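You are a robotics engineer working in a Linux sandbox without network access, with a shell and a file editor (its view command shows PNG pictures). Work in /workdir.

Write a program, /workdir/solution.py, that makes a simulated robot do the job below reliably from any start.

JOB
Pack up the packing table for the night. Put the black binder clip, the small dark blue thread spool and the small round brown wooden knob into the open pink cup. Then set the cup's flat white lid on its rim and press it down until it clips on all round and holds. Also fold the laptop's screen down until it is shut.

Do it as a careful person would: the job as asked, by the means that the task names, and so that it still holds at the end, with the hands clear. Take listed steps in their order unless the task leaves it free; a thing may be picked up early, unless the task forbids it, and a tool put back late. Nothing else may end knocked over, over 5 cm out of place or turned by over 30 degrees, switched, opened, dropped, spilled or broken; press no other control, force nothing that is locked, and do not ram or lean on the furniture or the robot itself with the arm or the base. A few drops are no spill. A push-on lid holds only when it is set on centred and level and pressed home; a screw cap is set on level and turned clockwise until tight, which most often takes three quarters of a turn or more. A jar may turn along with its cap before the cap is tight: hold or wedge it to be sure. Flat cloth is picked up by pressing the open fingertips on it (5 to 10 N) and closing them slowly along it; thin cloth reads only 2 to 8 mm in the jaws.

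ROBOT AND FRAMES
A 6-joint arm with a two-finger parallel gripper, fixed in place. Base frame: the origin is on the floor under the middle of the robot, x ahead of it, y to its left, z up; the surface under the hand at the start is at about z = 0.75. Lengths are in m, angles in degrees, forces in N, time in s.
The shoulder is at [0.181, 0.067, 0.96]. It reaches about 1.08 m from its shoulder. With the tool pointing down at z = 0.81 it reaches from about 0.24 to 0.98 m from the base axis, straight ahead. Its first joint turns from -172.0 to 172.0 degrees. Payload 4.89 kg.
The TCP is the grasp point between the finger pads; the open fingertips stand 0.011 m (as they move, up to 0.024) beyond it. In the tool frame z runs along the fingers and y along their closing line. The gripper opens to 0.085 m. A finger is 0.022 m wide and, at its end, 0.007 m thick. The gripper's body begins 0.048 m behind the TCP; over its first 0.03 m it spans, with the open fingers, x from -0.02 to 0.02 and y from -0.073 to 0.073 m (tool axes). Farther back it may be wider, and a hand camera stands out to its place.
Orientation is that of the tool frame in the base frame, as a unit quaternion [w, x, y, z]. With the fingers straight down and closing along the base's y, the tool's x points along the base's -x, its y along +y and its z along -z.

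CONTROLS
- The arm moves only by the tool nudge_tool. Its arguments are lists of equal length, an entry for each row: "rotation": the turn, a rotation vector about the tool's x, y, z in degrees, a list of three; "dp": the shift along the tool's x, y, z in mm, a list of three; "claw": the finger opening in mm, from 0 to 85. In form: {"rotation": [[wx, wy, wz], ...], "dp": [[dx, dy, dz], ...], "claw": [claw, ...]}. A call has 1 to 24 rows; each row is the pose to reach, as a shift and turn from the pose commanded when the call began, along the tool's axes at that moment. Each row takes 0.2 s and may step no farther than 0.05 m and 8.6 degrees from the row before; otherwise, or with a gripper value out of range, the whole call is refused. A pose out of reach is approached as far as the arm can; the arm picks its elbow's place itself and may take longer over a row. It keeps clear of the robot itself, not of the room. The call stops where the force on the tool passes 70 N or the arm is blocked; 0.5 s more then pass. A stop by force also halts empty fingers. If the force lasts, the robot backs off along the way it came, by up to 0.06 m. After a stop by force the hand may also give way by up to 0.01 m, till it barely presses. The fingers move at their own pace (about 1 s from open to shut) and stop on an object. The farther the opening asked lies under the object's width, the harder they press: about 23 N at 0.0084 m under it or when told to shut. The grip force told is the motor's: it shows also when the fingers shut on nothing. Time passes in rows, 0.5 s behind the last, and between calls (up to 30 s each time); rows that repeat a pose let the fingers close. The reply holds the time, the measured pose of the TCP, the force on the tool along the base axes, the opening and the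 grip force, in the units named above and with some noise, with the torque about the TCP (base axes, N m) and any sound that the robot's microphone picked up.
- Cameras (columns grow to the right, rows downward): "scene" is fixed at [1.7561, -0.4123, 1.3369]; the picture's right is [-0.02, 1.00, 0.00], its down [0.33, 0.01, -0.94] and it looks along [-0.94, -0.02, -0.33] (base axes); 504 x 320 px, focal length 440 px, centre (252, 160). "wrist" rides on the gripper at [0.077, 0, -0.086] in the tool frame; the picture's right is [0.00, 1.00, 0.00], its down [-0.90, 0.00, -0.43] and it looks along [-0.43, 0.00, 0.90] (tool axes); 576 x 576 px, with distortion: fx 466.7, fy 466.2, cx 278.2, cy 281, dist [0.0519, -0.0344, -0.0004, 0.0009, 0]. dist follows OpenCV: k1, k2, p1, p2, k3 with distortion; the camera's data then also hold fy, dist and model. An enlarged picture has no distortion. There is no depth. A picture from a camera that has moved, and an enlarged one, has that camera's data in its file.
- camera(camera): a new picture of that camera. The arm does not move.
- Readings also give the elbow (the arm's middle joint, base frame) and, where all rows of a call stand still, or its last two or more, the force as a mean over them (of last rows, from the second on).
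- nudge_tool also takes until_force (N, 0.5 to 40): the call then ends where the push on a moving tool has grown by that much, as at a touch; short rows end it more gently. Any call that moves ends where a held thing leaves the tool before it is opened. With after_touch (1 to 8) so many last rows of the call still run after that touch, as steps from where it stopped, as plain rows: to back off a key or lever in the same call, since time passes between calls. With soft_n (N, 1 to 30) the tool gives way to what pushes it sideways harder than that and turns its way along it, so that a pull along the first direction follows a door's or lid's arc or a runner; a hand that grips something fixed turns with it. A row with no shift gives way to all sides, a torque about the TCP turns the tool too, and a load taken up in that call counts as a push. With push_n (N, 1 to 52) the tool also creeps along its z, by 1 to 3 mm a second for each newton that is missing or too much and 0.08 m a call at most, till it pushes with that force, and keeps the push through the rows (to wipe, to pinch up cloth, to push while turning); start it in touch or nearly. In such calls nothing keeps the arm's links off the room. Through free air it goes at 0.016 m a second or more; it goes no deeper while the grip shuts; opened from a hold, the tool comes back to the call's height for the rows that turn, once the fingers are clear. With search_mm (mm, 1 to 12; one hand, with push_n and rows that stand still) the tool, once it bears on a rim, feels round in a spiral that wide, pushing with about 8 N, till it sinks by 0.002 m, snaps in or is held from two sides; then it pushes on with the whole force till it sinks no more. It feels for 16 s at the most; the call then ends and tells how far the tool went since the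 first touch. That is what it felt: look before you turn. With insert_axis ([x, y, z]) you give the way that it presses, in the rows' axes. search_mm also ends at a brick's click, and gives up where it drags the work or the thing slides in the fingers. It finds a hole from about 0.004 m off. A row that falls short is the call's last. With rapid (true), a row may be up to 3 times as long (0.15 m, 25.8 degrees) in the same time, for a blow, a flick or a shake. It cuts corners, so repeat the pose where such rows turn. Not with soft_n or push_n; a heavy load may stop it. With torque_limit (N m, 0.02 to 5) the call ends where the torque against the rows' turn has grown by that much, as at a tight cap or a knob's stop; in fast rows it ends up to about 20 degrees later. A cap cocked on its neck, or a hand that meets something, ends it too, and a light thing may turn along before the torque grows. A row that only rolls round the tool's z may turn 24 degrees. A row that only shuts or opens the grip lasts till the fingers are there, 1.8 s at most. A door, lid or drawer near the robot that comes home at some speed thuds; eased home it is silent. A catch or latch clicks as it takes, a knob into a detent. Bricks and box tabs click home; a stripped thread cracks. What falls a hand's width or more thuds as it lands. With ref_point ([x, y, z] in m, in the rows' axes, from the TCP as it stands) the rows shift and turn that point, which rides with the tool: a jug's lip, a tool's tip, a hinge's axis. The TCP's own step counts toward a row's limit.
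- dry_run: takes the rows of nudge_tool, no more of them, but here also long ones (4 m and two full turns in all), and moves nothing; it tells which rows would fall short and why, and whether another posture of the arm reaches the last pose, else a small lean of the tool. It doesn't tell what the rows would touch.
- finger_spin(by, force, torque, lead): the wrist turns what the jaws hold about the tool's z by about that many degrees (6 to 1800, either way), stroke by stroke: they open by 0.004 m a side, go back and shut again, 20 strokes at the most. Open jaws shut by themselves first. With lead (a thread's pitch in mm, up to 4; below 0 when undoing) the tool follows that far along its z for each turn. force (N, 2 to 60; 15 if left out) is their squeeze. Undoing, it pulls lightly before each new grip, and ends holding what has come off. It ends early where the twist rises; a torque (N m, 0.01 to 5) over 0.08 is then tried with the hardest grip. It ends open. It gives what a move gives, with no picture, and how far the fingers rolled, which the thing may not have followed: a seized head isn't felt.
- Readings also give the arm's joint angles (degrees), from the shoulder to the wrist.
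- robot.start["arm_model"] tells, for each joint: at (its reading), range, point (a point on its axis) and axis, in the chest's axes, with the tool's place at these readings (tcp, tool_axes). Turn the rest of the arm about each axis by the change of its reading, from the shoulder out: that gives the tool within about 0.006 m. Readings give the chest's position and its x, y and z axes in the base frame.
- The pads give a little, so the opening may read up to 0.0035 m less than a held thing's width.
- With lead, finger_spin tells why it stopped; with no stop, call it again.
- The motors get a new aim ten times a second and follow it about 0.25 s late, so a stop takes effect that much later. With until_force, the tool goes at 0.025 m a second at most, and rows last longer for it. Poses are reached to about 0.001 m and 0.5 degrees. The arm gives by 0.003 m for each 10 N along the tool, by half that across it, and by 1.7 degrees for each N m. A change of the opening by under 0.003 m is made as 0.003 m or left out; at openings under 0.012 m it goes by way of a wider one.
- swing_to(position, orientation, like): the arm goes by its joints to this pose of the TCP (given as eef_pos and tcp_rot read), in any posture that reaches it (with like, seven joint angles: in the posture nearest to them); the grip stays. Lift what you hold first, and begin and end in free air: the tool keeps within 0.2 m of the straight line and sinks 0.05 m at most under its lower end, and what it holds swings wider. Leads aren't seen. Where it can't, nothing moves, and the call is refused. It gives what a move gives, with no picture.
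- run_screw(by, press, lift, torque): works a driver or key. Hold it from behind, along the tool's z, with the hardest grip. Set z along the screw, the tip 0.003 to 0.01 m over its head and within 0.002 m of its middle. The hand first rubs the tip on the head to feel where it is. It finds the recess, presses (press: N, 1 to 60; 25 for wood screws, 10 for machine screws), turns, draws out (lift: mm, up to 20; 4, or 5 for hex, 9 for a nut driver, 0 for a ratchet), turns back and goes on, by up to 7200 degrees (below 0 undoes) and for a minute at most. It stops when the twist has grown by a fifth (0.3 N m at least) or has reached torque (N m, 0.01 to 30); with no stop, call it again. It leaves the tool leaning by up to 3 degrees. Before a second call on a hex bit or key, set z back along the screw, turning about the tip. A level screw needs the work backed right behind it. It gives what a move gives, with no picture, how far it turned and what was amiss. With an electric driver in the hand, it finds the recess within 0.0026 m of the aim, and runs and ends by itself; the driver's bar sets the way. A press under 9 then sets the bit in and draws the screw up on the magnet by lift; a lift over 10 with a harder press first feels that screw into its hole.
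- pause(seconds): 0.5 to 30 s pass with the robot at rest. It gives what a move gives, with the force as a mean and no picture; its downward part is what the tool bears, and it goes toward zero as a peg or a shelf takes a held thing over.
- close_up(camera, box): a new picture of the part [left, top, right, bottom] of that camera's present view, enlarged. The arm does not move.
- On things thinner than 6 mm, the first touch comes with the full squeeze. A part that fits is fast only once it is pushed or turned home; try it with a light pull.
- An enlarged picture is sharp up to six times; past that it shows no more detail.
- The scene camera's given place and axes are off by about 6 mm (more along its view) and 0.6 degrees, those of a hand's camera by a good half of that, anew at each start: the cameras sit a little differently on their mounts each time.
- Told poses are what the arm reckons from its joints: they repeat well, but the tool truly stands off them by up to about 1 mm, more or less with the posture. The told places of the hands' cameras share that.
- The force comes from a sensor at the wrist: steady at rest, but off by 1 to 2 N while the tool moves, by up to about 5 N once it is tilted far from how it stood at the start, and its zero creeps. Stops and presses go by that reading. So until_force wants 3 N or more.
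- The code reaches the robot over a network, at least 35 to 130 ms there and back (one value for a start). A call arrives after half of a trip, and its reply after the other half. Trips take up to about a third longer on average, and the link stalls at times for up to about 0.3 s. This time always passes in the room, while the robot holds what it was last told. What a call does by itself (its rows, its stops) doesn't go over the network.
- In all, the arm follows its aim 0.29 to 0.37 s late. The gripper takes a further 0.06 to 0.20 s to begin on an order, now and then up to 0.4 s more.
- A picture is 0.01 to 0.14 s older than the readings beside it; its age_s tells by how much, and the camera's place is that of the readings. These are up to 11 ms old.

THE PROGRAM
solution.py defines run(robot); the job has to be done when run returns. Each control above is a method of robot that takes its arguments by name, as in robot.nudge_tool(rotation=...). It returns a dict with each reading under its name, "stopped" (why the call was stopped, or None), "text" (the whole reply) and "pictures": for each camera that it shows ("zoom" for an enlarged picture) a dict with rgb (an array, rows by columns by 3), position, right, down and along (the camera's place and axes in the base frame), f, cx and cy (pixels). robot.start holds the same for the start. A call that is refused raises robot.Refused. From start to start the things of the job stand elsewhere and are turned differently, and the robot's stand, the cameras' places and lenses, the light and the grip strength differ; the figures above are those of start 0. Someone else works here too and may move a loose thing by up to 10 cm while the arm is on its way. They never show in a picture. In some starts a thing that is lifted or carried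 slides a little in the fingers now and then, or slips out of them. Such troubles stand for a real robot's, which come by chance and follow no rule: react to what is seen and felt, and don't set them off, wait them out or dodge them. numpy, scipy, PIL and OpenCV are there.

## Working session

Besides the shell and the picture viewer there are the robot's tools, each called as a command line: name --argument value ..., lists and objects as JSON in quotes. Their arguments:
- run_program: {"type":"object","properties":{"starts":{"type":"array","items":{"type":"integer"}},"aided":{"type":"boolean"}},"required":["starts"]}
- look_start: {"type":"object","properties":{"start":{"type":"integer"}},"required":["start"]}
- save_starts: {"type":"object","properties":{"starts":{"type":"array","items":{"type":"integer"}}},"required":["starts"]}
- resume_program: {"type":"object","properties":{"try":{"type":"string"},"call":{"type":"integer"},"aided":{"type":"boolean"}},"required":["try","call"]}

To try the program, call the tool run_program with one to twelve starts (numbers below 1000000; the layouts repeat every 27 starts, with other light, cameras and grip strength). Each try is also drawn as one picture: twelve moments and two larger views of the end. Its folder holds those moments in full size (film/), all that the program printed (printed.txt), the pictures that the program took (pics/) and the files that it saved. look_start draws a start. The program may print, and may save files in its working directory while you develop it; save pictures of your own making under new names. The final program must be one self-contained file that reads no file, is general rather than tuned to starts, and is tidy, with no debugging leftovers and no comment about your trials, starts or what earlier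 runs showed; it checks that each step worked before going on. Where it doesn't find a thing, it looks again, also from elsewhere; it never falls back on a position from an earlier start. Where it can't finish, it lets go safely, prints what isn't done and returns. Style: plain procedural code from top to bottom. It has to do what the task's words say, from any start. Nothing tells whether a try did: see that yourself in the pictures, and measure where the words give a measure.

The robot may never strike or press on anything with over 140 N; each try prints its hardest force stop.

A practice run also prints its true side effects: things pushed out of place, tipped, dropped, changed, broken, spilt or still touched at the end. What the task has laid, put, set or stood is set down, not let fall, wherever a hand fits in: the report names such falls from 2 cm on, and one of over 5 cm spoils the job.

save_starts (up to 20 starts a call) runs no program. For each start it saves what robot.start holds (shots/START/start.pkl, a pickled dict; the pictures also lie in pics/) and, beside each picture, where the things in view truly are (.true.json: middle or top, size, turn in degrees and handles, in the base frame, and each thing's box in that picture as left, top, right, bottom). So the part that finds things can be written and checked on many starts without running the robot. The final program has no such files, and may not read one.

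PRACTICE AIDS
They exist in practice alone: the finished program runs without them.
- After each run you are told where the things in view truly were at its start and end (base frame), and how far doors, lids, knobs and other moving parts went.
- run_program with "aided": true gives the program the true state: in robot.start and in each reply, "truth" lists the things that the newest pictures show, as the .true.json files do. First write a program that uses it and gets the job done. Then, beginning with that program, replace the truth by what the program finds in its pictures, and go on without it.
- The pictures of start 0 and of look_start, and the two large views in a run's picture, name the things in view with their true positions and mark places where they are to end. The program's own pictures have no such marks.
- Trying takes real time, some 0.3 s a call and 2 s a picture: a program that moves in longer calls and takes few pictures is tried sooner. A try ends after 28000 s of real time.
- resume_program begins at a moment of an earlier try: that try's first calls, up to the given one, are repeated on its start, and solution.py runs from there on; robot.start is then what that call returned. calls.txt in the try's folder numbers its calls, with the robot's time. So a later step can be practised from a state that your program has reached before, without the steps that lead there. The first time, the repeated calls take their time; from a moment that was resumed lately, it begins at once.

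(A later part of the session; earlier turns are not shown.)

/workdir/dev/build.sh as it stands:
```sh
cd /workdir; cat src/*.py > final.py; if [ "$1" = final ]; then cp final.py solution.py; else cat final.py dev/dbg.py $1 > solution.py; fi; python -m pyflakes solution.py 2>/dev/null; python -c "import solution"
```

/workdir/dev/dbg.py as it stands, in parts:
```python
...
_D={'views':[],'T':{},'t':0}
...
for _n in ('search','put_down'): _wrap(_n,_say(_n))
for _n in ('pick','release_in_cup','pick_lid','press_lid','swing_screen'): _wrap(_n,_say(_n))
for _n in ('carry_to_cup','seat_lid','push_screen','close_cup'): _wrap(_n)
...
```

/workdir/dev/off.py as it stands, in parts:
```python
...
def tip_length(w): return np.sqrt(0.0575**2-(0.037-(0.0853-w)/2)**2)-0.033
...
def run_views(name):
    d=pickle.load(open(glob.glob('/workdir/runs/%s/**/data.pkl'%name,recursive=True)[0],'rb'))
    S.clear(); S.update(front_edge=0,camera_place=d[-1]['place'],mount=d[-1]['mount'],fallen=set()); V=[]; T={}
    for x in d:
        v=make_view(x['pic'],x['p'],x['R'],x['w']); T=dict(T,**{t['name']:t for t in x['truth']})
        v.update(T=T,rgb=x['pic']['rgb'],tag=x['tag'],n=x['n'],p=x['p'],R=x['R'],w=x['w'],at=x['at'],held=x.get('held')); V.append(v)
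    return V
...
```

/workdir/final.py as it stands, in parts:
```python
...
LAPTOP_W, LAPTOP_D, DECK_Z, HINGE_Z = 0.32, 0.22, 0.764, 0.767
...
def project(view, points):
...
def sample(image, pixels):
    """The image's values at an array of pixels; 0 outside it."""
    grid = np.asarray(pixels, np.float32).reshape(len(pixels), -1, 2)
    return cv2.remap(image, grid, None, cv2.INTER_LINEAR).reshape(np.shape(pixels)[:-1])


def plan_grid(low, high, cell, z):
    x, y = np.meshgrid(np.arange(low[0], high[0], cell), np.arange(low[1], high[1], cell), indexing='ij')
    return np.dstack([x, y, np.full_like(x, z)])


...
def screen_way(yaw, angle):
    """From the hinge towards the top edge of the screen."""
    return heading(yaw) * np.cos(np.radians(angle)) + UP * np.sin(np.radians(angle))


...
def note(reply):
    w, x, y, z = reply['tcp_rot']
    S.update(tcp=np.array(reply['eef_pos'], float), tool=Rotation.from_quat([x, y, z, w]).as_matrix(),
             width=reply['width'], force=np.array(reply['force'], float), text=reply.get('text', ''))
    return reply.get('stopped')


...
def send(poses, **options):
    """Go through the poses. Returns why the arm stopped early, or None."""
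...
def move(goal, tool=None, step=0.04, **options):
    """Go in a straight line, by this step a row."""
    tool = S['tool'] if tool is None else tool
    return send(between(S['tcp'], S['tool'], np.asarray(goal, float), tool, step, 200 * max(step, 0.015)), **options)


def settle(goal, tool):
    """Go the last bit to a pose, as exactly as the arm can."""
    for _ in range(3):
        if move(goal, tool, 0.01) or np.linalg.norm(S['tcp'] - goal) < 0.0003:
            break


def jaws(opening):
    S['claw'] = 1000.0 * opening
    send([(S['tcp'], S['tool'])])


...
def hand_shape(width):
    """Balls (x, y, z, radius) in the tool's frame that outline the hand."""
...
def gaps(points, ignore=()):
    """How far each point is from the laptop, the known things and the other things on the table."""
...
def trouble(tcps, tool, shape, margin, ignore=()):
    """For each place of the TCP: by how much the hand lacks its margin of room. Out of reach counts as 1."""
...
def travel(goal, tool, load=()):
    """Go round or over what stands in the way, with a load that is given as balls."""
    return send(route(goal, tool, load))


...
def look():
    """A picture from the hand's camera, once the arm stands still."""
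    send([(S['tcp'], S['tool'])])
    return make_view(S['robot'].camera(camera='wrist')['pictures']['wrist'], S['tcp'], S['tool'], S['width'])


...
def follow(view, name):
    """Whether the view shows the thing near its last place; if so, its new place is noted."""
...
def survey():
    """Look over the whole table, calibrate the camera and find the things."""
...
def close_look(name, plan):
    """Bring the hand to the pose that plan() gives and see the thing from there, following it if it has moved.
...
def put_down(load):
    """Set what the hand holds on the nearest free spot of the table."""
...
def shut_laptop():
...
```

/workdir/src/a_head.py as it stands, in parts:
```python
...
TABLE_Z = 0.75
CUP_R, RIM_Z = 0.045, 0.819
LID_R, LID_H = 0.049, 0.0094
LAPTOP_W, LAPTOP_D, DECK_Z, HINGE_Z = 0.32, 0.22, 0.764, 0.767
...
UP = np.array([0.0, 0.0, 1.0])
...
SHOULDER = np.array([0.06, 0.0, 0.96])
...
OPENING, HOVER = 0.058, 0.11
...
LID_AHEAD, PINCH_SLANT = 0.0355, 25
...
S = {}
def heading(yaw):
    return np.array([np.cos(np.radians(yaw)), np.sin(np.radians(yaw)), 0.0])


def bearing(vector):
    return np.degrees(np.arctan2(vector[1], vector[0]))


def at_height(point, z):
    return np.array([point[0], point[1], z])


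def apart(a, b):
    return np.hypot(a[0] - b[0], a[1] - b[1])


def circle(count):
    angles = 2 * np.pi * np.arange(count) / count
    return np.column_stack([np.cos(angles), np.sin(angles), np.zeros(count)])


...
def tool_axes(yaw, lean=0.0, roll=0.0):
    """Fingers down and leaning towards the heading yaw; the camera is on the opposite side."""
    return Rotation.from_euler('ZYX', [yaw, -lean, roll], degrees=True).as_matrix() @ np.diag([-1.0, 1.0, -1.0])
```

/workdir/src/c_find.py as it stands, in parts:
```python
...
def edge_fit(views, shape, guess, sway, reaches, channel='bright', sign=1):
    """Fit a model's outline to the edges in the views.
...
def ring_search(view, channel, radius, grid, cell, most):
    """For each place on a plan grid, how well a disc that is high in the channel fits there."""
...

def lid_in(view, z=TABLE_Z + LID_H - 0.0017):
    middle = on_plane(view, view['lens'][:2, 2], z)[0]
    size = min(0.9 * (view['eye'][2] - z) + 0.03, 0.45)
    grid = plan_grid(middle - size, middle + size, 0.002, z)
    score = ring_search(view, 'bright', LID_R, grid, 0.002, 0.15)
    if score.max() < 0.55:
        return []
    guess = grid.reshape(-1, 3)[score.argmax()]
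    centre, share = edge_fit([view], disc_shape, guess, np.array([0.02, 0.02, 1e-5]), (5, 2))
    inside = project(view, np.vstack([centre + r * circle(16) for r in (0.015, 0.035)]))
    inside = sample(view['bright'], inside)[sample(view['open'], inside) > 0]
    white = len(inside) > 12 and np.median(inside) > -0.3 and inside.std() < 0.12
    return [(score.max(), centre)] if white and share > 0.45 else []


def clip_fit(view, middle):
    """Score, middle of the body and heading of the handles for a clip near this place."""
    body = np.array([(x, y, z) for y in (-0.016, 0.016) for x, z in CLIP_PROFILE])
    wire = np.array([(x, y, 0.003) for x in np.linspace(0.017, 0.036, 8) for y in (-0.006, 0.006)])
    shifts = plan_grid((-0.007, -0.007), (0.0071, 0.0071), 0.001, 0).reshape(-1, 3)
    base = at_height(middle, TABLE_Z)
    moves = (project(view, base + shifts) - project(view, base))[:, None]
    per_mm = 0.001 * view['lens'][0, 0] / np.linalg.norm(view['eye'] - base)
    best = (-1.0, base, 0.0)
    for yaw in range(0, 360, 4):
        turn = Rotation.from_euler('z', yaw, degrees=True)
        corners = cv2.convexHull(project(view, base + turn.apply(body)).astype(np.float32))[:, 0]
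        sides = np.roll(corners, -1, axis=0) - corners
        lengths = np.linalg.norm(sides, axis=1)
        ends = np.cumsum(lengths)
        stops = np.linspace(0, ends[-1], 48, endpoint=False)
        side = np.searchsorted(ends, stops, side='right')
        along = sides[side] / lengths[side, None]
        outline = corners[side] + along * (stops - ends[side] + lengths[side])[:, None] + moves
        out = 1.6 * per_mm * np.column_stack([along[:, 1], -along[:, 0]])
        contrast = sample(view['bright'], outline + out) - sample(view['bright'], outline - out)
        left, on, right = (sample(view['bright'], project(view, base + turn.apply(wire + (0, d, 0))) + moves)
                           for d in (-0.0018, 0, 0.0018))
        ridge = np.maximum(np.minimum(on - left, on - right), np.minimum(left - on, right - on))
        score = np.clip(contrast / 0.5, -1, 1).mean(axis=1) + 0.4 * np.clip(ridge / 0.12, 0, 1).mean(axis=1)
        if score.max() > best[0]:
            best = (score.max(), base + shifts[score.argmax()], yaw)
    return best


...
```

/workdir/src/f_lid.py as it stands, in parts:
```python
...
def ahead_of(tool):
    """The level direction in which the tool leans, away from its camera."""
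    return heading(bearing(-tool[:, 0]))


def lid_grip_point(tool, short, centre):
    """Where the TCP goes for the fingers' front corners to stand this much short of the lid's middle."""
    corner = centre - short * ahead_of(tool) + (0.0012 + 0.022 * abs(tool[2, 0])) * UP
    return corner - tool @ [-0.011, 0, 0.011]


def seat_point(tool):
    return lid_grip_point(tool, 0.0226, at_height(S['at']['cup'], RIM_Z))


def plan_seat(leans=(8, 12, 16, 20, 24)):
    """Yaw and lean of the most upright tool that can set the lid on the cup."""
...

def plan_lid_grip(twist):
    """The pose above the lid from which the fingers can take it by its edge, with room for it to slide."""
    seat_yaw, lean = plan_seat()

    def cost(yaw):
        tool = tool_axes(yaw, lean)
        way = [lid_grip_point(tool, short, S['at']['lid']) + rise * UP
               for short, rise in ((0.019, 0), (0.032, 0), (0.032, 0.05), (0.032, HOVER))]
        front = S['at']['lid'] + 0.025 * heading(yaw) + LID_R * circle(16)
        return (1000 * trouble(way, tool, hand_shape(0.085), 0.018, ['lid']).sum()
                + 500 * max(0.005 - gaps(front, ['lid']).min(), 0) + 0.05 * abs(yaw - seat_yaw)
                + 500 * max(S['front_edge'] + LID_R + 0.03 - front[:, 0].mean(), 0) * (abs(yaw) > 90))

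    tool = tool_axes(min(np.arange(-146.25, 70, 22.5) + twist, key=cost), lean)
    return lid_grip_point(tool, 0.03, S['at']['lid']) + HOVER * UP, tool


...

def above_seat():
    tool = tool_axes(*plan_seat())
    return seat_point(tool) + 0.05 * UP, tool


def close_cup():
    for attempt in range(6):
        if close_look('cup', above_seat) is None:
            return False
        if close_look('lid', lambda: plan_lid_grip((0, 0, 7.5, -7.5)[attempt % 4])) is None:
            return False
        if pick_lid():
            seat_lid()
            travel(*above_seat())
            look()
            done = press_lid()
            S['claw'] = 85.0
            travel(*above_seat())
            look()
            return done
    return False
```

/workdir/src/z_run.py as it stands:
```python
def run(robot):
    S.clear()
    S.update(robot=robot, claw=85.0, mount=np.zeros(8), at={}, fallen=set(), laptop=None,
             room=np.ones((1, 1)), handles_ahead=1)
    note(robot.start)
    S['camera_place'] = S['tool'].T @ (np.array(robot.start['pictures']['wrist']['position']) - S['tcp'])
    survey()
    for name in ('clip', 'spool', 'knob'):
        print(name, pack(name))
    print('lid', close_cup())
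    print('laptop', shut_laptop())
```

```bash
cd /workdir && python - <<'E'
p='src/c_find.py'; s=open(p).read()
s=s.replace('''def clip_fit(''','''def lid_axes(lid):
    """A lid's pose is the middle of its lower edge and its tilt about x and y."""
    return Rotation.from_rotvec([lid[3], lid[4], 0]).as_matrix()


def lid_shape(view, lid):
    """The lid's outline: its lower edge where its wall faces the camera, its upper edge elsewhere."""
    axes = lid_axes(lid)
    ring = circle(120) @ axes.T
    wall_shows = ring @ (view['eye'] - lid[:3]) > LID_R
    points = lid[:3] + (LID_R - 0.00125) * ring + np.outer(~wall_shows, (LID_H - 0.0005) * axes[:, 2])
    return points, points + 0.002 * ring


def lid_on_rim(view):
    """The pose of the lid if it lies on the cup, else None."""
    cup = at_height(S['at']['cup'], RIM_Z)
    grid = plan_grid(cup - 0.06, cup + 0.06, 0.002, RIM_Z + 0.002)
    score = ring_search(view, 'bright', LID_R, grid, 0.002, 0.15)
    guess = np.append(at_height(grid.reshape(-1, 3)[score.argmax()], RIM_Z - 0.002), [0, 0])
    lid, share = edge_fit([view], lid_shape, guess, np.array([0.02, 0.02, 0.02, 0.3, 0.3]), (14, 7, 3, 2))
    return lid if share > 0.55 and lid[2] > RIM_Z - 0.015 and white_disc(view, lid[:3] + 0.008 * UP) else None


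def cup_below(view):
    """Whether the cup's near wall shows where it should."""
    cup = S['at']['cup']
    ways = np.array([heading(bearing(view['eye'] - cup) + turn) for turn in range(-60, 61, 10)])
    wall = np.vstack([cup + (FOOT_R + 0.15 * z) * ways + z * UP for z in (0.008, 0.02, 0.03)])
    on, off = (np.mean(sample(view['red'], project(view, points)) > 0.25)
               for points in (wall, cup + (FOOT_R + 0.009) * ways))
    return on > 0.6 and off < 0.2


def clip_fit(''')
s=s.replace('''def lid_in(view, z=TABLE_Z + LID_H - 0.0017):
''','''def white_disc(view, centre):
    inside = project(view, np.vstack([centre + r * circle(16) for r in (0.015, 0.035)]))
    inside = sample(view['bright'], inside)[sample(view['open'], inside) > 0]
    return len(inside) > 12 and np.median(inside) > -0.3 and inside.std() < 0.12


def lid_in(view):
    z = TABLE_Z + LID_H - 0.0017
''')
s=s.replace('''    inside = project(view, np.vstack([centre + r * circle(16) for r in (0.015, 0.035)]))
    inside = sample(view['bright'], inside)[sample(view['open'], inside) > 0]
    white = len(inside) > 12 and np.median(inside) > -0.3 and inside.std() < 0.12
    return [(score.max(), centre)] if white and share > 0.45 else []''','''    return [(score.max(), centre)] if share > 0.45 and white_disc(view, centre) else []''')
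open(p,'w').write(s)
p='src/a_head.py'; s=open(p).read()
s=s.replace("CUP_R, RIM_Z = 0.045, 0.819","CUP_R, FOOT_R, RIM_Z = 0.045, 0.031, 0.819")
open(p,'w').write(s)

p='src/f_lid.py'; s=open(p).read()
a=s.index('def plan_lid_grip')
s=s[:a]+'''def above_seat():
    tool = tool_axes(*plan_seat())
    return seat_point(tool) + 0.06 * UP, tool


def plan_lid_grip(facet):
    """The pose above the lid from which the fingers can take it by its edge, with room for it to slide."""
    seat_yaw, lean = plan_seat()

    def cost(yaw):
        tool = tool_axes(yaw, lean)
        way = [lid_grip_point(tool, short, S['at']['lid']) + rise * UP
               for short, rise in ((0.019, 0), (0.032, 0), (0.032, 0.05), (0.032, HOVER))]
        slid = S['at']['lid'] + 0.025 * heading(yaw)
        return (1000 * trouble(way, tool, hand_shape(0.085), 0.018, ['lid']).sum()
                + 500 * max(0.005 - gaps(slid + LID_R * circle(16), ['lid']).min(), 0)
                + 500 * max(S['front_edge'] + LID_R - slid[0], 0) + 0.05 * abs(yaw - seat_yaw))

    tool = tool_axes(min(np.arange(-157.5, 60, LID_FACET) + facet % LID_FACET, key=cost), lean)
    return lid_grip_point(tool, 0.03, S['at']['lid']) + HOVER * UP, tool


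def holding_lid():
    return S['claw'] < 85 and S['width'] > 0.081


def let_go_of_lid():
    jaws(0.085)
    move(S['tcp'] - 0.008 * ahead_of(S['tool']), None, 0.004)
    move(S['tcp'] + 0.06 * UP, None, 0.02)


def pick_lid():
    """The lid is wider than the jaws: slide them on to its near side and pinch it there."""
    tool = S['tool']
    start = lid_grip_point(tool, 0.03, S['at']['lid'])
    move(start + 0.016 * UP, tool, 0.02)
    if not move(start + 0.003 * UP, tool, 0.004, until_force=4):
        settle(start, tool)
        move(lid_grip_point(tool, 0.019, S['at']['lid']), tool, 0.002)
        jaws(0.077)
        if holding_lid():
            move(S['tcp'] + 0.02 * UP, tool, 0.01)
    if not holding_lid():
        let_go_of_lid()
    return holding_lid()


def seat_lid():
    """Carry the lid over the cup, hook its near edge over the rim and slide it forward into its seat."""
    tool = tool_axes(*plan_seat([np.degrees(np.arcsin(abs(S['tool'][2, 0])))]))
    seat, ahead, cup = seat_point(tool), ahead_of(tool), S['at']['cup']
    held = at_height(cup, RIM_Z) - seat
    load = [(*(tool.T @ (held + point)), 0.005) for point in (LID_R - 0.005) * circle(12) + 0.005 * UP]
    beside = 0.125 * heading(bearing(S['at'].pop('lid') - cup))
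    travel(seat + beside + 0.012 * UP, tool, load)
    if holding_lid():
        move(seat - 0.004 * ahead + 0.012 * UP, tool, 0.025)
    if holding_lid() and not cup_below(look()):
        put_down(load)
    if holding_lid():
        # The chord in the jaws shortens as the lid creeps forward.
        seat = seat - max(0.085 - S['width'] - 0.0004, 0) / 0.8 * ahead
        settle(seat - 0.004 * ahead + 0.004 * UP, tool)
        move(seat - 0.004 * ahead - 0.006 * UP, tool, 0.001, until_force=3)
        print('sunk', seat[2] - S['tcp'][2])
    if holding_lid():
        move(at_height(seat + 0.002 * ahead, S['tcp'][2] + 0.0003), tool, 0.001)
    S['at']['lid'] = at_height(S['tcp'] + LID_AHEAD * ahead_of(S['tool']), TABLE_Z)
    let_go_of_lid()


def fingertip_tool(places):
    """The most upright tool whose shut fingertips reach these places at the cup."""
    outward = bearing(S['at']['cup'] - SHOULDER)

    def cost(option):
        tool = tool_axes(*option)
        way = np.vstack([places, places + 0.04 * UP]) - tip_length(0) * tool[:, 2]
        return (1000 * trouble(way, tool, hand_shape(0), 0.015, ['cup', 'lid']).sum()
                + option[1] + 0.05 * abs(option[0] - outward))

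    return tool_axes(*min(product(outward + np.arange(-60, 61, 15), range(0, 45, 4)), key=cost))


def shut_fingers_at(point, tool):
    S['claw'] = 0.0
    travel(point, tool)
    jaws(0)


def nudge_lid(lid):
    """Push a lid that lies askew from its low side, till its skirt meets the rim."""
    axes = lid_axes(lid)
    offset = at_height(lid, TABLE_Z) - S['at']['cup']
    low = heading(bearing(offset + 0.1 * axes[:, 2]))
    edge = lid[:3] + axes @ (LID_R * low + 0.004 * UP)
    length = max(offset @ low, 0.0015) + 0.002
    tool = fingertip_tool(np.array([edge + 0.025 * low, edge - length * low]))
    corners = np.array([(x, y, tip_length(0) - 0.007) for x in (-0.011, 0.011) for y in (-0.0135, 0.0135)]) @ tool.T
    touch = edge - corners[np.argmin(corners @ low)]
    shut_fingers_at(at_height(touch + 0.012 * low, RIM_Z + 0.06), tool)
    if not move(touch + 0.012 * low, tool, 0.005, until_force=4):
        move(at_height(touch - length * low, touch[2] + 0.5 * (RIM_Z - 0.001 - edge[2])), tool, 0.0015, until_force=5)
    move(S['tcp'] + 0.006 * low, tool, 0.003)
    move(S['tcp'] + 0.05 * UP, tool, 0.02)


def press_lid():
    """Press the lid's middle with the shut fingers. Returns whether it was heard to clip on."""
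    top = at_height(S['at']['cup'], RIM_Z + LID_H)
    tool = fingertip_tool(top[None])
    top = top - tool @ [0.011 * min(abs(tool[2, 0]) / 0.05, 1), 0, tip_length(0)]
    shut_fingers_at(top + 0.025 * UP, tool)
    free = S['force'][2]
    touched = move(top - 0.009 * UP, tool, 0.002, until_force=4)
    for _ in range(14 if touched else 0):
        if 'heard: snap' in S['text'] or S['force'][2] - free > 55 or S['tcp'][2] < top[2] - 0.012:
            break
        send([(S['tcp'] - 0.002 * UP, S['tool'])])
    snapped = 'heard: snap' in S['text']
    print('pressed', S['tcp'][2] - top[2], S['force'][2] - free)
    move(top + 0.04 * UP, tool, 0.015)
    return snapped


def fetch_lid():
    """Take the lid from the table and lay it on the cup. Returns False if it cannot be had."""
    for attempt in range(9):
        twist = LID_FACET / 3 * (0, 0, 1, -1)[attempt % 4]
        if close_look('lid', lambda: plan_lid_grip(S['facet'] + twist)) is None:
            return False
        if pick_lid():
            seat_lid()
            S['facet'] = bearing(ahead_of(S['tool']))
            return True
    return False


def close_cup():
    """Lay the lid on the cup and press it home. Returns whether it has clipped on and lies level."""
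    snapped = False
    for _ in range(14):
        S['claw'] = 85.0
        travel(*above_seat())
        view = look()
        lid = lid_on_rim(view)
        print('lid', lid)
        if lid is None:
            before, snapped = S['at']['cup'], False
            if not (follow(view, 'cup') and apart(before, S['at']['cup']) < 0.01 or close_look('cup', above_seat)):
                return False
            if not fetch_lid():
                return False
        elif np.hypot(*lid[3:]) > np.radians(1.5) or lid[2] > RIM_Z - 0.002:
            nudge_lid(lid)
        elif snapped:
            return True
        else:
            S['at']['cup'] = at_height(lid, TABLE_Z)
            snapped = press_lid()
    return False


'''
s=s.replace("return lid_grip_point(tool, 0.0226, at_height(S['at']['cup'], RIM_Z))","return at_height(S['at']['cup'] - LID_AHEAD * ahead_of(tool), lid_grip_point(tool, 0, RIM_Z * UP)[2])")
open(p,'w').write(s)
p='src/a_head.py'; s=open(p).read()
s=s.replace("LID_R, LID_H = 0.049, 0.0094","LID_R, LID_H, LID_FACET = 0.049, 0.0094, 22.5")
open(p,'w').write(s)
p='src/z_run.py'; s=open(p).read()
s=s.replace("handles_ahead=1)","handles_ahead=1, facet=LID_FACET / 2)")
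open(p,'w').write(s)
p='dev/dbg.py'; s=open(p).read()
s=s.replace("'press_lid','swing","'press_lid','nudge_lid','swing")
open(p,'w').write(s)
E
cat > dev/t19.py <<'E'
from off import *
for r in sys.argv[1:]:
  V=run_views(r)
  for v in V[8:]:
    if v['tag'] in('close_cup','seat_lid') or v['tag']=='close_look' and apart(v['p'],v['at']['cup'])<0.06:
        S['at']=v['at']; t=v['T']['lid']; l=lid_on_rim(v) if v['tag']!='seat_lid' else 0
        print(r,v['n'],v['tag'],cup_below(v),t['centre'],t['tilt'],l if l is None or l is 0 else (1000*l[:3],np.degrees(l[3:])))
E
python -W ignore dev/t19.py 016_start0 016_start1 016_start12 016_start4
```

```text
016_start0 43 close_look True [0.42, -0.68, 0.755] 0 None
016_start0 68 close_look True [0.42, -0.68, 0.755] 0 None
016_start0 92 close_look True [0.42, -0.68, 0.755] 0 None
016_start0 95 close_look True [0.42, -0.68, 0.755] 0 None
016_start0 109 seat_lid False [0.452, -0.736, 0.835] 0 0
016_start0 115 seat_lid True [0.514, -0.844, 0.828] 1 0
016_start0 118 seat_lid True [0.513, -0.846, 0.821] 3 0
016_start0 124 close_cup True [0.513, -0.846, 0.819] 0 (array([ 513.44, -845.33,  814.8 ]), array([-0.14,  0.03]))
016_start0 138 close_cup True [0.513, -0.846, 0.818] 0 (array([ 513.24, -845.24,  813.61]), array([-0.1 ,  0.02]))
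016_start1 54 close_look True [0.42, -0.73, 0.755] 0 None
016_start1 72 close_look True [0.42, -0.73, 0.755] 0 None
016_start1 90 close_look True [0.42, -0.73, 0.755] 0 None
016_start1 93 close_look True [0.42, -0.73, 0.755] 0 None
016_start1 109 seat_lid False [0.428, -0.735, 0.835] 0 0
016_start1 115 seat_lid True [0.534, -0.803, 0.827] 0 0
016_start1 118 seat_lid True [0.534, -0.803, 0.824] 0 0
016_start1 124 close_cup True [0.534, -0.804, 0.822] 5 (array([ 534.3 , -802.75,  818.65]), array([3.37, 3.81]))
016_start1 145 close_cup True [0.534, -0.803, 0.822] 5 (array([ 534.18, -802.54,  818.58]), array([3.16, 3.82]))
016_start12 54 close_look True [0.37, -0.73, 0.755] 0 None
016_start12 74 close_look True [0.37, -0.73, 0.755] 0 None
016_start12 92 close_look True [0.37, -0.73, 0.755] 0 None
016_start12 95 close_look True [0.37, -0.73, 0.755] 0 None
016_start12 113 close_cup True [0.399, -0.791, 0.755] 0 None
016_start12 134 close_cup True [0.399, -0.791, 0.755] 0 None
016_start4 43 close_look True [0.42, -0.73, 0.755] 0 None
016_start4 61 close_look True [0.42, -0.73, 0.755] 0 None
016_start4 85 close_look True [0.42, -0.73, 0.755] 0 None
016_start4 88 close_look True [0.42, -0.73, 0.755] 0 None
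016_start4 107 close_look True [0.42, -0.732, 0.755] 0 None
016_start4 123 seat_lid False [0.458, -0.762, 0.835] 0 0
016_start4 129 seat_lid True [0.558, -0.839, 0.828] 0 0
016_start4 132 seat_lid True [0.558, -0.838, 0.824] 0 0
016_start4 138 close_cup True [0.558, -0.839, 0.822] 4 (array([ 557.91, -838.88,  816.56]), array([2.49, 3.07]))
016_start4 151 close_cup True [0.557, -0.838, 0.818] 0 (array([ 557.19, -838.15,  813.08]), array([-0.22,  0.17]))
```

```bash
cd /workdir && cat > dev/x_lap.py <<'E'
_send=send
def _lap(tag):
    r=S['robot']._r.camera(camera='scene'); L=[t for t in r['truth'] if t['name']=='laptop lid'][0]
    o=np.array(L['pivot']); _D.setdefault('o',o)
    print(tag,L['now'],np.round(1000*(o-_D['o'])).tolist(),L['axis'][0],'F',S['force'].tolist(),S['width'])
def send(poses,**k):
    if _D.get('tag') not in ('swing_screen','push_screen'): return _send(poses,**k)
    if len(poses)>12 and S['claw']==0 and not k and (S['width']>0.003 or _D['tag']=='push_screen'):
        for i in range(0,len(poses),6): r=_send(poses[i:i+6]); _lap(_D['tag'][:2])
        return r
    r=_send(poses,**k); _lap(' '+_D['tag'][:2]); return r
def _run(robot):
    S.clear()
    S.update(robot=robot, claw=85.0, mount=np.zeros(8), at={}, fallen=set(), laptop=None, room=np.ones((1, 1)), handles_ahead=1)
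    note(robot.start)
    S['camera_place'] = S['tool'].T @ (np.array(robot.start['pictures']['wrist']['position']) - S['tcp'])
    survey(); shut_laptop()
E
sh dev/build.sh dev/x_lap.py
```

```text
(no output)
```

run_program --starts '[1]' --aided true

```text
start 1: the program ran to its end; ended at 109 s after 77 calls; force stops 1, the hardest at 81 N; side effects: laptop was pushed out of place; picture: runs/017_start1/film.png
truly, at the start (base frame, m): binder clip middle [0.504, -0.077, 0.758], turned -174.0 degrees; dessert cup middle [0.532, -0.802, 0.785], turned 97.0 degrees; thread spool middle [0.476, -0.469, 0.765], turned -106.0 degrees; drawer knob middle [0.324, -0.892, 0.762], turned 29.0 degrees; laptop lid middle [0.557, -0.487, 0.853], turned to 128.0 degrees (shut 0.0, open 135.0)
truly, at the end (base frame, m): binder clip middle [0.504, -0.077, 0.758], turned -174.0 degrees; dessert cup middle [0.532, -0.802, 0.785], turned 97.0 degrees; thread spool middle [0.476, -0.469, 0.765], turned -106.0 degrees; drawer knob middle [0.324, -0.892, 0.762], turned 29.0 degrees; laptop lid middle [0.796, -0.426, 0.768], turned to -0.0 degrees (shut 0.0, open 135.0)
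truly, parts that move: laptop lid turns from 0 (shut) to 135 (open) degrees: 128 at the start, -0 to 128 on the way, -0 at the end; snap press lever turns from 0 (shut) to 55 (open) degrees: -0 at the start, -0 to -0 on the way, -0 at the end; tag punch lever turns from 0 (shut) to 48 (open) degrees: -0 at the start, -0 to -0 on the way, -0 at the end
found clip:16 spool:1 knob:4 cup:3 lid:2 True
 sw 128.0 [0.0, 0.0, 0.0] 0.21 F [0.0, -1.8, 1.0] 0.0452
 sw 128.0 [0.0, 0.0, 0.0] 0.21 F [-0.1, -1.5, 0.5] 0.0452
 sw 128.0 [1.0, 0.0, 0.0] 0.21 F [-2.9, -1.3, 0.7] 0.006
sw 127.5 [25.0, 4.0, 16.0] 0.21 F [-4.8, -0.8, -0.4] 0.0092
sw 123.7 [51.0, 10.0, 17.0] 0.21 F [-3.6, -1.8, -0.5] 0.0148
sw 114.7 [69.0, 13.0, 11.0] 0.21 F [-4.9, -1.2, -0.1] 0.0175
sw 100.0 [70.0, 13.0, 0.0] 0.21 F [-6.0, -0.4, 7.3] 0.0175
sw 87.7 [70.0, 13.0, 0.0] 0.21 F [-3.0, 0.1, 39.4] 0.0175
sw 74.1 [70.0, 13.0, 0.0] 0.21 F [12.2, 1.5, 57.5] 0.0248
  ! 38 swing_screen stopped in row 3: the force on the tool   [0.7405, -0.4035, 0.9432] w 0.0196
sw 71.6 [69.0, 12.0, 0.0] 0.21 F [5.3, 2.8, -0.6] 0.0196
 sw 71.5 [68.0, 12.0, 0.0] 0.21 F [-0.3, 1.9, -1.2] 0.0404
 sw 71.3 [80.0, 17.0, 0.0] 0.19 F [-5.1, 0.6, 0.3] 0.0412
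 sw 71.9 [50.0, 9.0, 0.0] 0.31 F [0.2, 0.7, -0.7] 0.0404
  41 swing_screen 49.41977556135211 [-76, 25, -5] w 0.0404
swung to 49.41977556135211
pu 71.9 [50.0, 9.0, 0.0] 0.31 F [-0.8, -0.6, 0.3] 0.0
pu 71.9 [50.0, 9.0, 0.0] 0.31 F [-0.2, -0.1, 0.8] 0.0
pu 71.9 [50.0, 9.0, 0.0] 0.31 F [-0.5, -0.7, -0.2] 0.0
 pu 71.9 [50.0, 9.0, 0.0] 0.31 F [-0.8, -1.2, 1.2] 0.0
pu 61.9 [67.0, 13.0, 0.0] 0.3 F [-7.3, -2.3, 9.5] 0.0
pu 38.8 [67.0, 13.0, 0.0] 0.3 F [-4.4, -1.4, 12.2] 0.0
pu 15.0 [67.0, 13.0, 0.0] 0.3 F [1.8, -0.3, 17.7] 0.0
pu 9.6 [67.0, 13.0, 0.0] 0.3 F [3.0, 0.3, 17.6] 0.0
  ! 50 push_screen stopped in row 15: the force on the tool ['heard: thud'] [0.7789, -0.4075, 0.7977] w 0.0
 pu -0.0 [67.0, 13.0, 0.0] 0.3 F [0.4, -0.4, 4.1] 0.0
laptop end [ 0.7789 -0.4075  0.7977] [ 0.4 -0.4  4.1]
 pu -0.0 [67.0, 13.0, 0.0] 0.3 F [0.0, -0.2, 0.4] 0.0
t 108.8 cpu 8 calls 54 pics 10
```

```bash
cd /workdir && cat > dev/x_lap.py <<'E'
def _truth():
    r=S['robot']._r.camera(camera='scene'); L=[t for t in r['truth'] if t['name']=='laptop lid'][0]
    o=np.array(L['pivot']); _D.setdefault('o',o)
    return '%.1f %s %.2f'%(L['now'],np.round(1000*(o-_D['o'])).astype(int).tolist(),L['axis'][0])
_note=note
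def note(r):
    S['torque']=np.array(r['ft_torque']); S['ff']=r['finger_force']; return _note(r)
def _run(robot):
    S.clear()
    S.update(robot=robot, claw=85.0, mount=np.zeros(8), at={}, fallen=set(), laptop=None, room=np.ones((1, 1)), handles_ahead=1)
    note(robot.start)
    L=[t for t in robot.start['truth'] if t['name']=='laptop lid'][0]
    S['laptop']=np.array([*L['pivot'][:2],12,128]); _truth()
    side=heading(102); hinge=at_height(S['laptop'],HINGE_Z)
    def pose(angle,radius,twist=0,along=0.09):
        way=screen_way(12,angle-twist); tool=np.column_stack([side,np.cross(side,way),-way])
        return hinge+along*side+radius*screen_way(12,angle)-tip_length(0.006)*tool[:,2],tool
    def log(tag,ang,t=True):
        F=-(S['force']-F0); T=-(S['torque']-T0)
        print(tag,'Fh %.1f Fd %.1f Ft %.1f Fr %.1f C %.2f M %.2f w %.4f'%(F@heading(12),-F[2],F@screen_way(12,ang-90),-F@screen_way(12,ang),T@side,(T+np.cross(S['tcp']-hinge,F))@side,S['width']),_truth() if t else '')
        return F@screen_way(12,ang-90)
    S['claw']=40.0
    travel(*pose(128,0.27)); R0=0.158
    print(move(*pose(128,R0),0.01,until_force=6))
    send([(S['tcp'],S['tool'])]*2); F0,T0=S['force'],S['torque']
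    jaws(0); log('grip %.0f'%S['ff'],128,False)
    for tw in range(2,31,2):
        move(*pose(128,R0,tw))
        if log('tw%d'%tw,128,False)<-4 and tw>4: break
    tw-=2
    for ang in range(120,55,-16):
        if send([pose(a,R0,tw) for a in np.arange(ang+(6 if ang==120 else 14),ang-1,-2)]): break
        log('a%d'%ang,ang)
    move(*pose(ang,R0)); jaws(0.04); log('open',ang)
E
sh dev/build.sh dev/x_lap.py
```

```text
(no output)
```

run_program --starts '[1,0,28]' --aided true

```text
start 1: the program ran to its end; ended at 43 s after 33 calls; force stops 0; side effects: none; picture: runs/018_start1/film.png
truly, at the start (base frame, m): binder clip middle [0.504, -0.077, 0.758], turned -174.0 degrees; dessert cup middle [0.532, -0.802, 0.785], turned 97.0 degrees; thread spool middle [0.476, -0.469, 0.765], turned -106.0 degrees; drawer knob middle [0.324, -0.892, 0.762], turned 29.0 degrees; laptop lid middle [0.557, -0.487, 0.853], turned to 128.0 degrees (shut 0.0, open 135.0)
truly, at the end (base frame, m): binder clip middle [0.504, -0.077, 0.758], turned -174.0 degrees; dessert cup middle [0.532, -0.802, 0.785], turned 97.0 degrees; thread spool middle [0.476, -0.469, 0.765], turned -106.0 degrees; drawer knob middle [0.324, -0.892, 0.762], turned 29.0 degrees; laptop lid middle [0.681, -0.465, 0.854], turned to 51.5 degrees (shut 0.0, open 135.0); laptop middle [0.721, -0.456, 0.757], turned 103.0 degrees; swing tag middle [0.65, -0.19, 0.75], turned -85.0 degrees; swing tag middle [0.65, -0.128, 0.75], turned -91.0 degrees; tag punch lever middle [0.879, -0.12, 0.886], turned to -0.0 degrees (shut 0.0, open 48.0); swing tag middle [0.65, -0.066, 0.75], turned -92.0 degrees; tag punch middle [0.885, -0.12, 0.779], turned -90.0 degrees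; crumpled tissue middle [0.672, -0.785, 0.77], turned -160.0 degrees
truly, parts that move: laptop lid turns from 0 (shut) to 135 (open) degrees: 128 at the start, 51.5 to 128 on the way, 51.5 at the end; tag punch lever turns from 0 (shut) to 48 (open) degrees: -0 at the start, -0 to -0 on the way, -0 at the end
None
grip 33 Fh 3.4 Fd -0.2 Ft 2.8 Fr 1.9 C 0.04 M 0.54 w 0.0060 
tw2 Fh 2.3 Fd -2.5 Ft 3.4 Fr -0.5 C 0.44 M 1.06 w 0.0060 
tw4 Fh 4.2 Fd -1.6 Ft 4.3 Fr 1.3 C 1.20 M 1.99 w 0.0072 
tw6 Fh 0.9 Fd -2.1 Ft 2.0 Fr -1.1 C 1.30 M 1.66 w 0.0092 
tw8 Fh 1.1 Fd -0.3 Ft 1.0 Fr 0.4 C 1.87 M 2.06 w 0.0108 
tw10 Fh 2.4 Fd 1.6 Ft 0.9 Fr 2.8 C 1.69 M 1.87 w 0.0133 
tw12 Fh 1.7 Fd 1.3 Ft 0.5 Fr 2.1 C 1.64 M 1.75 w 0.0148 
tw14 Fh 1.6 Fd 3.4 Ft -0.8 Fr 3.7 C 1.84 M 1.71 w 0.0172 
tw16 Fh 4.3 Fd 6.1 Ft -0.4 Fr 7.4 C 1.80 M 1.78 w 0.0192 
tw18 Fh 5.5 Fd 9.2 Ft -1.3 Fr 10.7 C 1.59 M 1.43 w 0.0208 
tw20 Fh 7.2 Fd 8.1 Ft 0.6 Fr 10.8 C 1.86 M 2.07 w 0.0227 
tw22 Fh 7.9 Fd 10.3 Ft -0.1 Fr 13.0 C 1.82 M 1.92 w 0.0256 
tw24 Fh 9.2 Fd 11.4 Ft 0.2 Fr 14.6 C 1.86 M 2.05 w 0.0279 
tw26 Fh 6.2 Fd 12.0 Ft -2.5 Fr 13.3 C 1.89 M 1.57 w 0.0296 
tw28 Fh 7.1 Fd 8.9 Ft 0.1 Fr 11.4 C 1.87 M 2.03 w 0.0320 
tw30 Fh 7.7 Fd 12.7 Ft -1.8 Fr 14.7 C 1.87 M 1.73 w 0.0335 
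a120 Fh 7.2 Fd 5.4 Ft 3.5 Fr 8.3 C 1.51 M 2.20 w 0.0360 119.8 [11, 1, 0] 0.20
a104 Fh 6.7 Fd 9.4 Ft 4.2 Fr 10.7 C 1.18 M 2.07 w 0.0348 103.6 [12, 1, 0] 0.20
a88 Fh 3.6 Fd 20.3 Ft 4.3 Fr 20.2 C 1.02 M 2.06 w 0.0345 87.8 [12, 1, 0] 0.20
a72 Fh -8.0 Fd 38.2 Ft 4.2 Fr 38.8 C 0.60 M 1.86 w 0.0345 71.7 [11, 1, 0] 0.20
a56 Fh -18.6 Fd 39.1 Ft 6.4 Fr 42.8 C 0.46 M 1.01 w 0.0368 60.6 [4, 2, 0] 0.21
open Fh -0.3 Fd -0.9 Ft -0.8 Fr -0.6 C -0.00 M -0.13 w 0.0400 51.5 [-9, -8, 0] 0.22
t 43.1 cpu 1 calls 26 pics 0

start 0: the program ran to its end; ended at 42 s after 33 calls; force stops 0; side effects: none; picture: runs/018_start0/film.png
truly, at the start (base frame, m): binder clip middle [0.376, -0.229, 0.758], turned -110.0 degrees; dessert cup middle [0.513, -0.846, 0.785], turned 92.0 degrees; thread spool middle [0.485, -0.159, 0.765], turned 65.0 degrees; drawer knob middle [0.52, -0.728, 0.762], turned 84.0 degrees; laptop lid middle [0.557, -0.437, 0.853], turned to 128.0 degrees (shut 0.0, open 135.0)
truly, at the end (base frame, m): dessert cup middle [0.513, -0.846, 0.785], turned 92.0 degrees; thread spool middle [0.485, -0.159, 0.765], turned 65.0 degrees; drawer knob middle [0.52, -0.728, 0.762], turned 84.0 degrees; laptop lid middle [0.682, -0.412, 0.856], turned to 53.5 degrees (shut 0.0, open 135.0); laptop middle [0.725, -0.402, 0.757], turned 103.0 degrees; swing tag middle [0.65, -0.14, 0.75], turned -85.0 degrees; swing tag middle [0.65, -0.078, 0.75], turned -91.0 degrees; tag punch lever middle [0.879, -0.07, 0.886], turned to -0.0 degrees (shut 0.0, open 48.0); tag punch middle [0.885, -0.07, 0.779], turned -90.0 degrees; swing tag middle [0.65, -0.016, 0.75], turned -92.0 degrees; crumpled tissue middle [0.672, -0.735, 0.77], turned -160.0 degrees
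truly, parts that move: laptop lid turns from 0 (shut) to 135 (open) degrees: 128 at the start, 53.5 to 128 on the way, 53.5 at the end; tag punch lever turns from 0 (shut) to 48 (open) degrees: -0 at the start, -0 to -0 on the way, -0 at the end
None
grip 22 Fh 3.1 Fd 0.4 Ft 2.2 Fr 2.2 C -0.11 M 0.28 w 0.0060 
tw2 Fh 2.8 Fd -1.6 Ft 3.2 Fr 0.5 C 0.54 M 1.12 w 0.0060 
tw4 Fh 1.3 Fd -1.1 Ft 1.7 Fr -0.1 C 0.78 M 1.08 w 0.0076 
tw6 Fh 1.0 Fd -3.5 Ft 2.9 Fr -2.2 C 1.01 M 1.54 w 0.0092 
tw8 Fh -1.2 Fd -3.5 Ft 1.2 Fr -3.5 C 1.24 M 1.45 w 0.0108 
tw10 Fh -0.4 Fd -2.2 Ft 1.0 Fr -2.0 C 1.15 M 1.34 w 0.0132 
tw12 Fh 1.4 Fd 0.5 Ft 0.8 Fr 1.3 C 1.17 M 1.32 w 0.0149 
tw14 Fh 3.6 Fd 3.6 Ft 0.6 Fr 5.1 C 1.05 M 1.20 w 0.0172 
tw16 Fh 4.0 Fd 5.2 Ft -0.0 Fr 6.6 C 1.05 M 1.09 w 0.0200 
tw18 Fh 6.4 Fd 6.5 Ft 1.0 Fr 9.0 C 1.04 M 1.30 w 0.0208 
tw20 Fh 5.4 Fd 6.4 Ft 0.3 Fr 8.3 C 1.11 M 1.23 w 0.0236 
tw22 Fh 6.4 Fd 5.9 Ft 1.4 Fr 8.6 C 1.08 M 1.42 w 0.0256 
tw24 Fh 6.3 Fd 7.1 Ft 0.6 Fr 9.5 C 1.05 M 1.24 w 0.0284 
tw26 Fh 6.5 Fd 6.9 Ft 0.9 Fr 9.5 C 1.01 M 1.27 w 0.0304 
tw28 Fh 5.7 Fd 7.9 Ft -0.4 Fr 9.7 C 0.93 M 0.98 w 0.0320 
tw30 Fh 6.5 Fd 8.9 Ft -0.3 Fr 11.0 C 0.98 M 1.05 w 0.0340 
a120 Fh 6.4 Fd 7.4 Ft 1.9 Fr 9.6 C 0.68 M 1.11 w 0.0344 118.1 [4, 1, 0] 0.20
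a104 Fh 5.8 Fd 12.3 Ft 2.6 Fr 13.3 C 0.48 M 1.11 w 0.0332 101.9 [5, 0, 0] 0.20
a88 Fh 1.9 Fd 20.7 Ft 2.6 Fr 20.6 C 0.53 M 1.27 w 0.0328 85.7 [5, 0, 0] 0.20
a72 Fh -7.5 Fd 33.0 Ft 3.0 Fr 33.7 C 0.55 M 1.54 w 0.0332 69.5 [5, 0, 0] 0.20
a56 Fh -13.5 Fd 28.8 Ft 4.9 Fr 31.4 C 0.79 M 1.48 w 0.0332 56.5 [0, -1, 0] 0.23
open Fh -1.5 Fd 5.2 Ft 1.6 Fr 5.2 C -0.04 M 0.26 w 0.0400 53.5 [-4, -4, 0] 0.22
t 41.9 cpu 1 calls 26 pics 0

start 28: the program ran to its end; ended at 41 s after 33 calls; force stops 0; side effects: none; picture: runs/018_start28/film.png
truly, at the start (base frame, m): binder clip middle [0.504, -0.077, 0.758], turned -174.0 degrees; dessert cup middle [0.532, -0.802, 0.785], turned 97.0 degrees; thread spool middle [0.476, -0.469, 0.765], turned -106.0 degrees; drawer knob middle [0.324, -0.892, 0.762], turned 29.0 degrees; laptop lid middle [0.557, -0.487, 0.853], turned to 128.0 degrees (shut 0.0, open 135.0)
truly, at the end (base frame, m): binder clip middle [0.504, -0.077, 0.758], turned -174.0 degrees; dessert cup middle [0.532, -0.802, 0.785], turned 97.0 degrees; thread spool middle [0.476, -0.469, 0.765], turned -106.0 degrees; drawer knob middle [0.324, -0.892, 0.762], turned 29.0 degrees; laptop lid middle [0.68, -0.46, 0.856], turned to 53.2 degrees (shut 0.0, open 135.0); laptop middle [0.722, -0.45, 0.757], turned 103.0 degrees; swing tag middle [0.65, -0.19, 0.75], turned -85.0 degrees; swing tag middle [0.65, -0.128, 0.75], turned -91.0 degrees; tag punch lever middle [0.879, -0.12, 0.886], turned to -0.0 degrees (shut 0.0, open 48.0); swing tag middle [0.65, -0.066, 0.75], turned -92.0 degrees; tag punch middle [0.885, -0.12, 0.779], turned -90.0 degrees; crumpled tissue middle [0.672, -0.785, 0.77], turned -160.0 degrees
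truly, parts that move: laptop lid turns from 0 (shut) to 135 (open) degrees: 128 at the start, 53.2 to 128 on the way, 53.2 at the end; tag punch lever turns from 0 (shut) to 48 (open) degrees: -0 at the start, -0 to -0 on the way, -0 at the end
None
grip 26 Fh 2.2 Fd 0.1 Ft 1.7 Fr 1.4 C -0.04 M 0.26 w 0.0061 
tw2 Fh 3.2 Fd -4.0 Ft 4.9 Fr -1.2 C 0.57 M 1.47 w 0.0061 
tw4 Fh -0.6 Fd -4.2 Ft 2.1 Fr -3.7 C 1.15 M 1.52 w 0.0071 
tw6 Fh -2.1 Fd -0.8 Ft -1.2 Fr -1.9 C 1.17 M 0.95 w 0.0088 
tw8 Fh -0.1 Fd 0.0 Ft -0.0 Fr -0.0 C 1.38 M 1.37 w 0.0105 
tw10 Fh 2.6 Fd 1.9 Ft 0.9 Fr 3.1 C 1.58 M 1.75 w 0.0120 
tw12 Fh 5.4 Fd 7.2 Ft -0.2 Fr 9.0 C 1.51 M 1.54 w 0.0147 
tw14 Fh 6.4 Fd 9.7 Ft -0.9 Fr 11.6 C 1.50 M 1.40 w 0.0164 
tw16 Fh 7.6 Fd 10.2 Ft -0.3 Fr 12.7 C 1.42 M 1.46 w 0.0189 
tw18 Fh 7.3 Fd 12.6 Ft -2.0 Fr 14.4 C 1.27 M 1.01 w 0.0216 
tw20 Fh 9.8 Fd 12.8 Ft -0.1 Fr 16.1 C 1.45 M 1.56 w 0.0231 
tw22 Fh 10.5 Fd 14.3 Ft -0.6 Fr 17.7 C 1.48 M 1.54 w 0.0256 
tw24 Fh 10.1 Fd 15.2 Ft -1.4 Fr 18.2 C 1.55 M 1.48 w 0.0279 
tw26 Fh 8.0 Fd 11.6 Ft -0.8 Fr 14.1 C 1.59 M 1.59 w 0.0304 
tw28 Fh 8.0 Fd 11.2 Ft -0.6 Fr 13.8 C 1.52 M 1.58 w 0.0315 
tw30 Fh 8.9 Fd 12.2 Ft -0.5 Fr 15.1 C 1.56 M 1.66 w 0.0340 
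a120 Fh 10.0 Fd 10.1 Ft 3.6 Fr 13.7 C 1.07 M 1.84 w 0.0353 118.0 [4, 1, 0] 0.20
a104 Fh 6.9 Fd 12.7 Ft 3.6 Fr 14.0 C 0.76 M 1.60 w 0.0336 101.5 [5, 1, 0] 0.20
a88 Fh 2.5 Fd 17.5 Ft 3.1 Fr 17.4 C 0.68 M 1.46 w 0.0332 85.6 [5, 1, 0] 0.20
a72 Fh -6.9 Fd 24.7 Ft 1.1 Fr 25.6 C 0.71 M 1.25 w 0.0328 69.2 [5, 1, 0] 0.20
a56 Fh -8.7 Fd 15.5 Ft 1.4 Fr 17.7 C 0.58 M 0.60 w 0.0309 57.7 [-6, 1, 0] 0.22
open Fh 0.7 Fd -2.0 Ft -0.6 Fr -2.0 C 0.07 M -0.03 w 0.0399 53.2 [-7, -3, 0] 0.22
t 41.0 cpu 1 calls 26 pics 0
```

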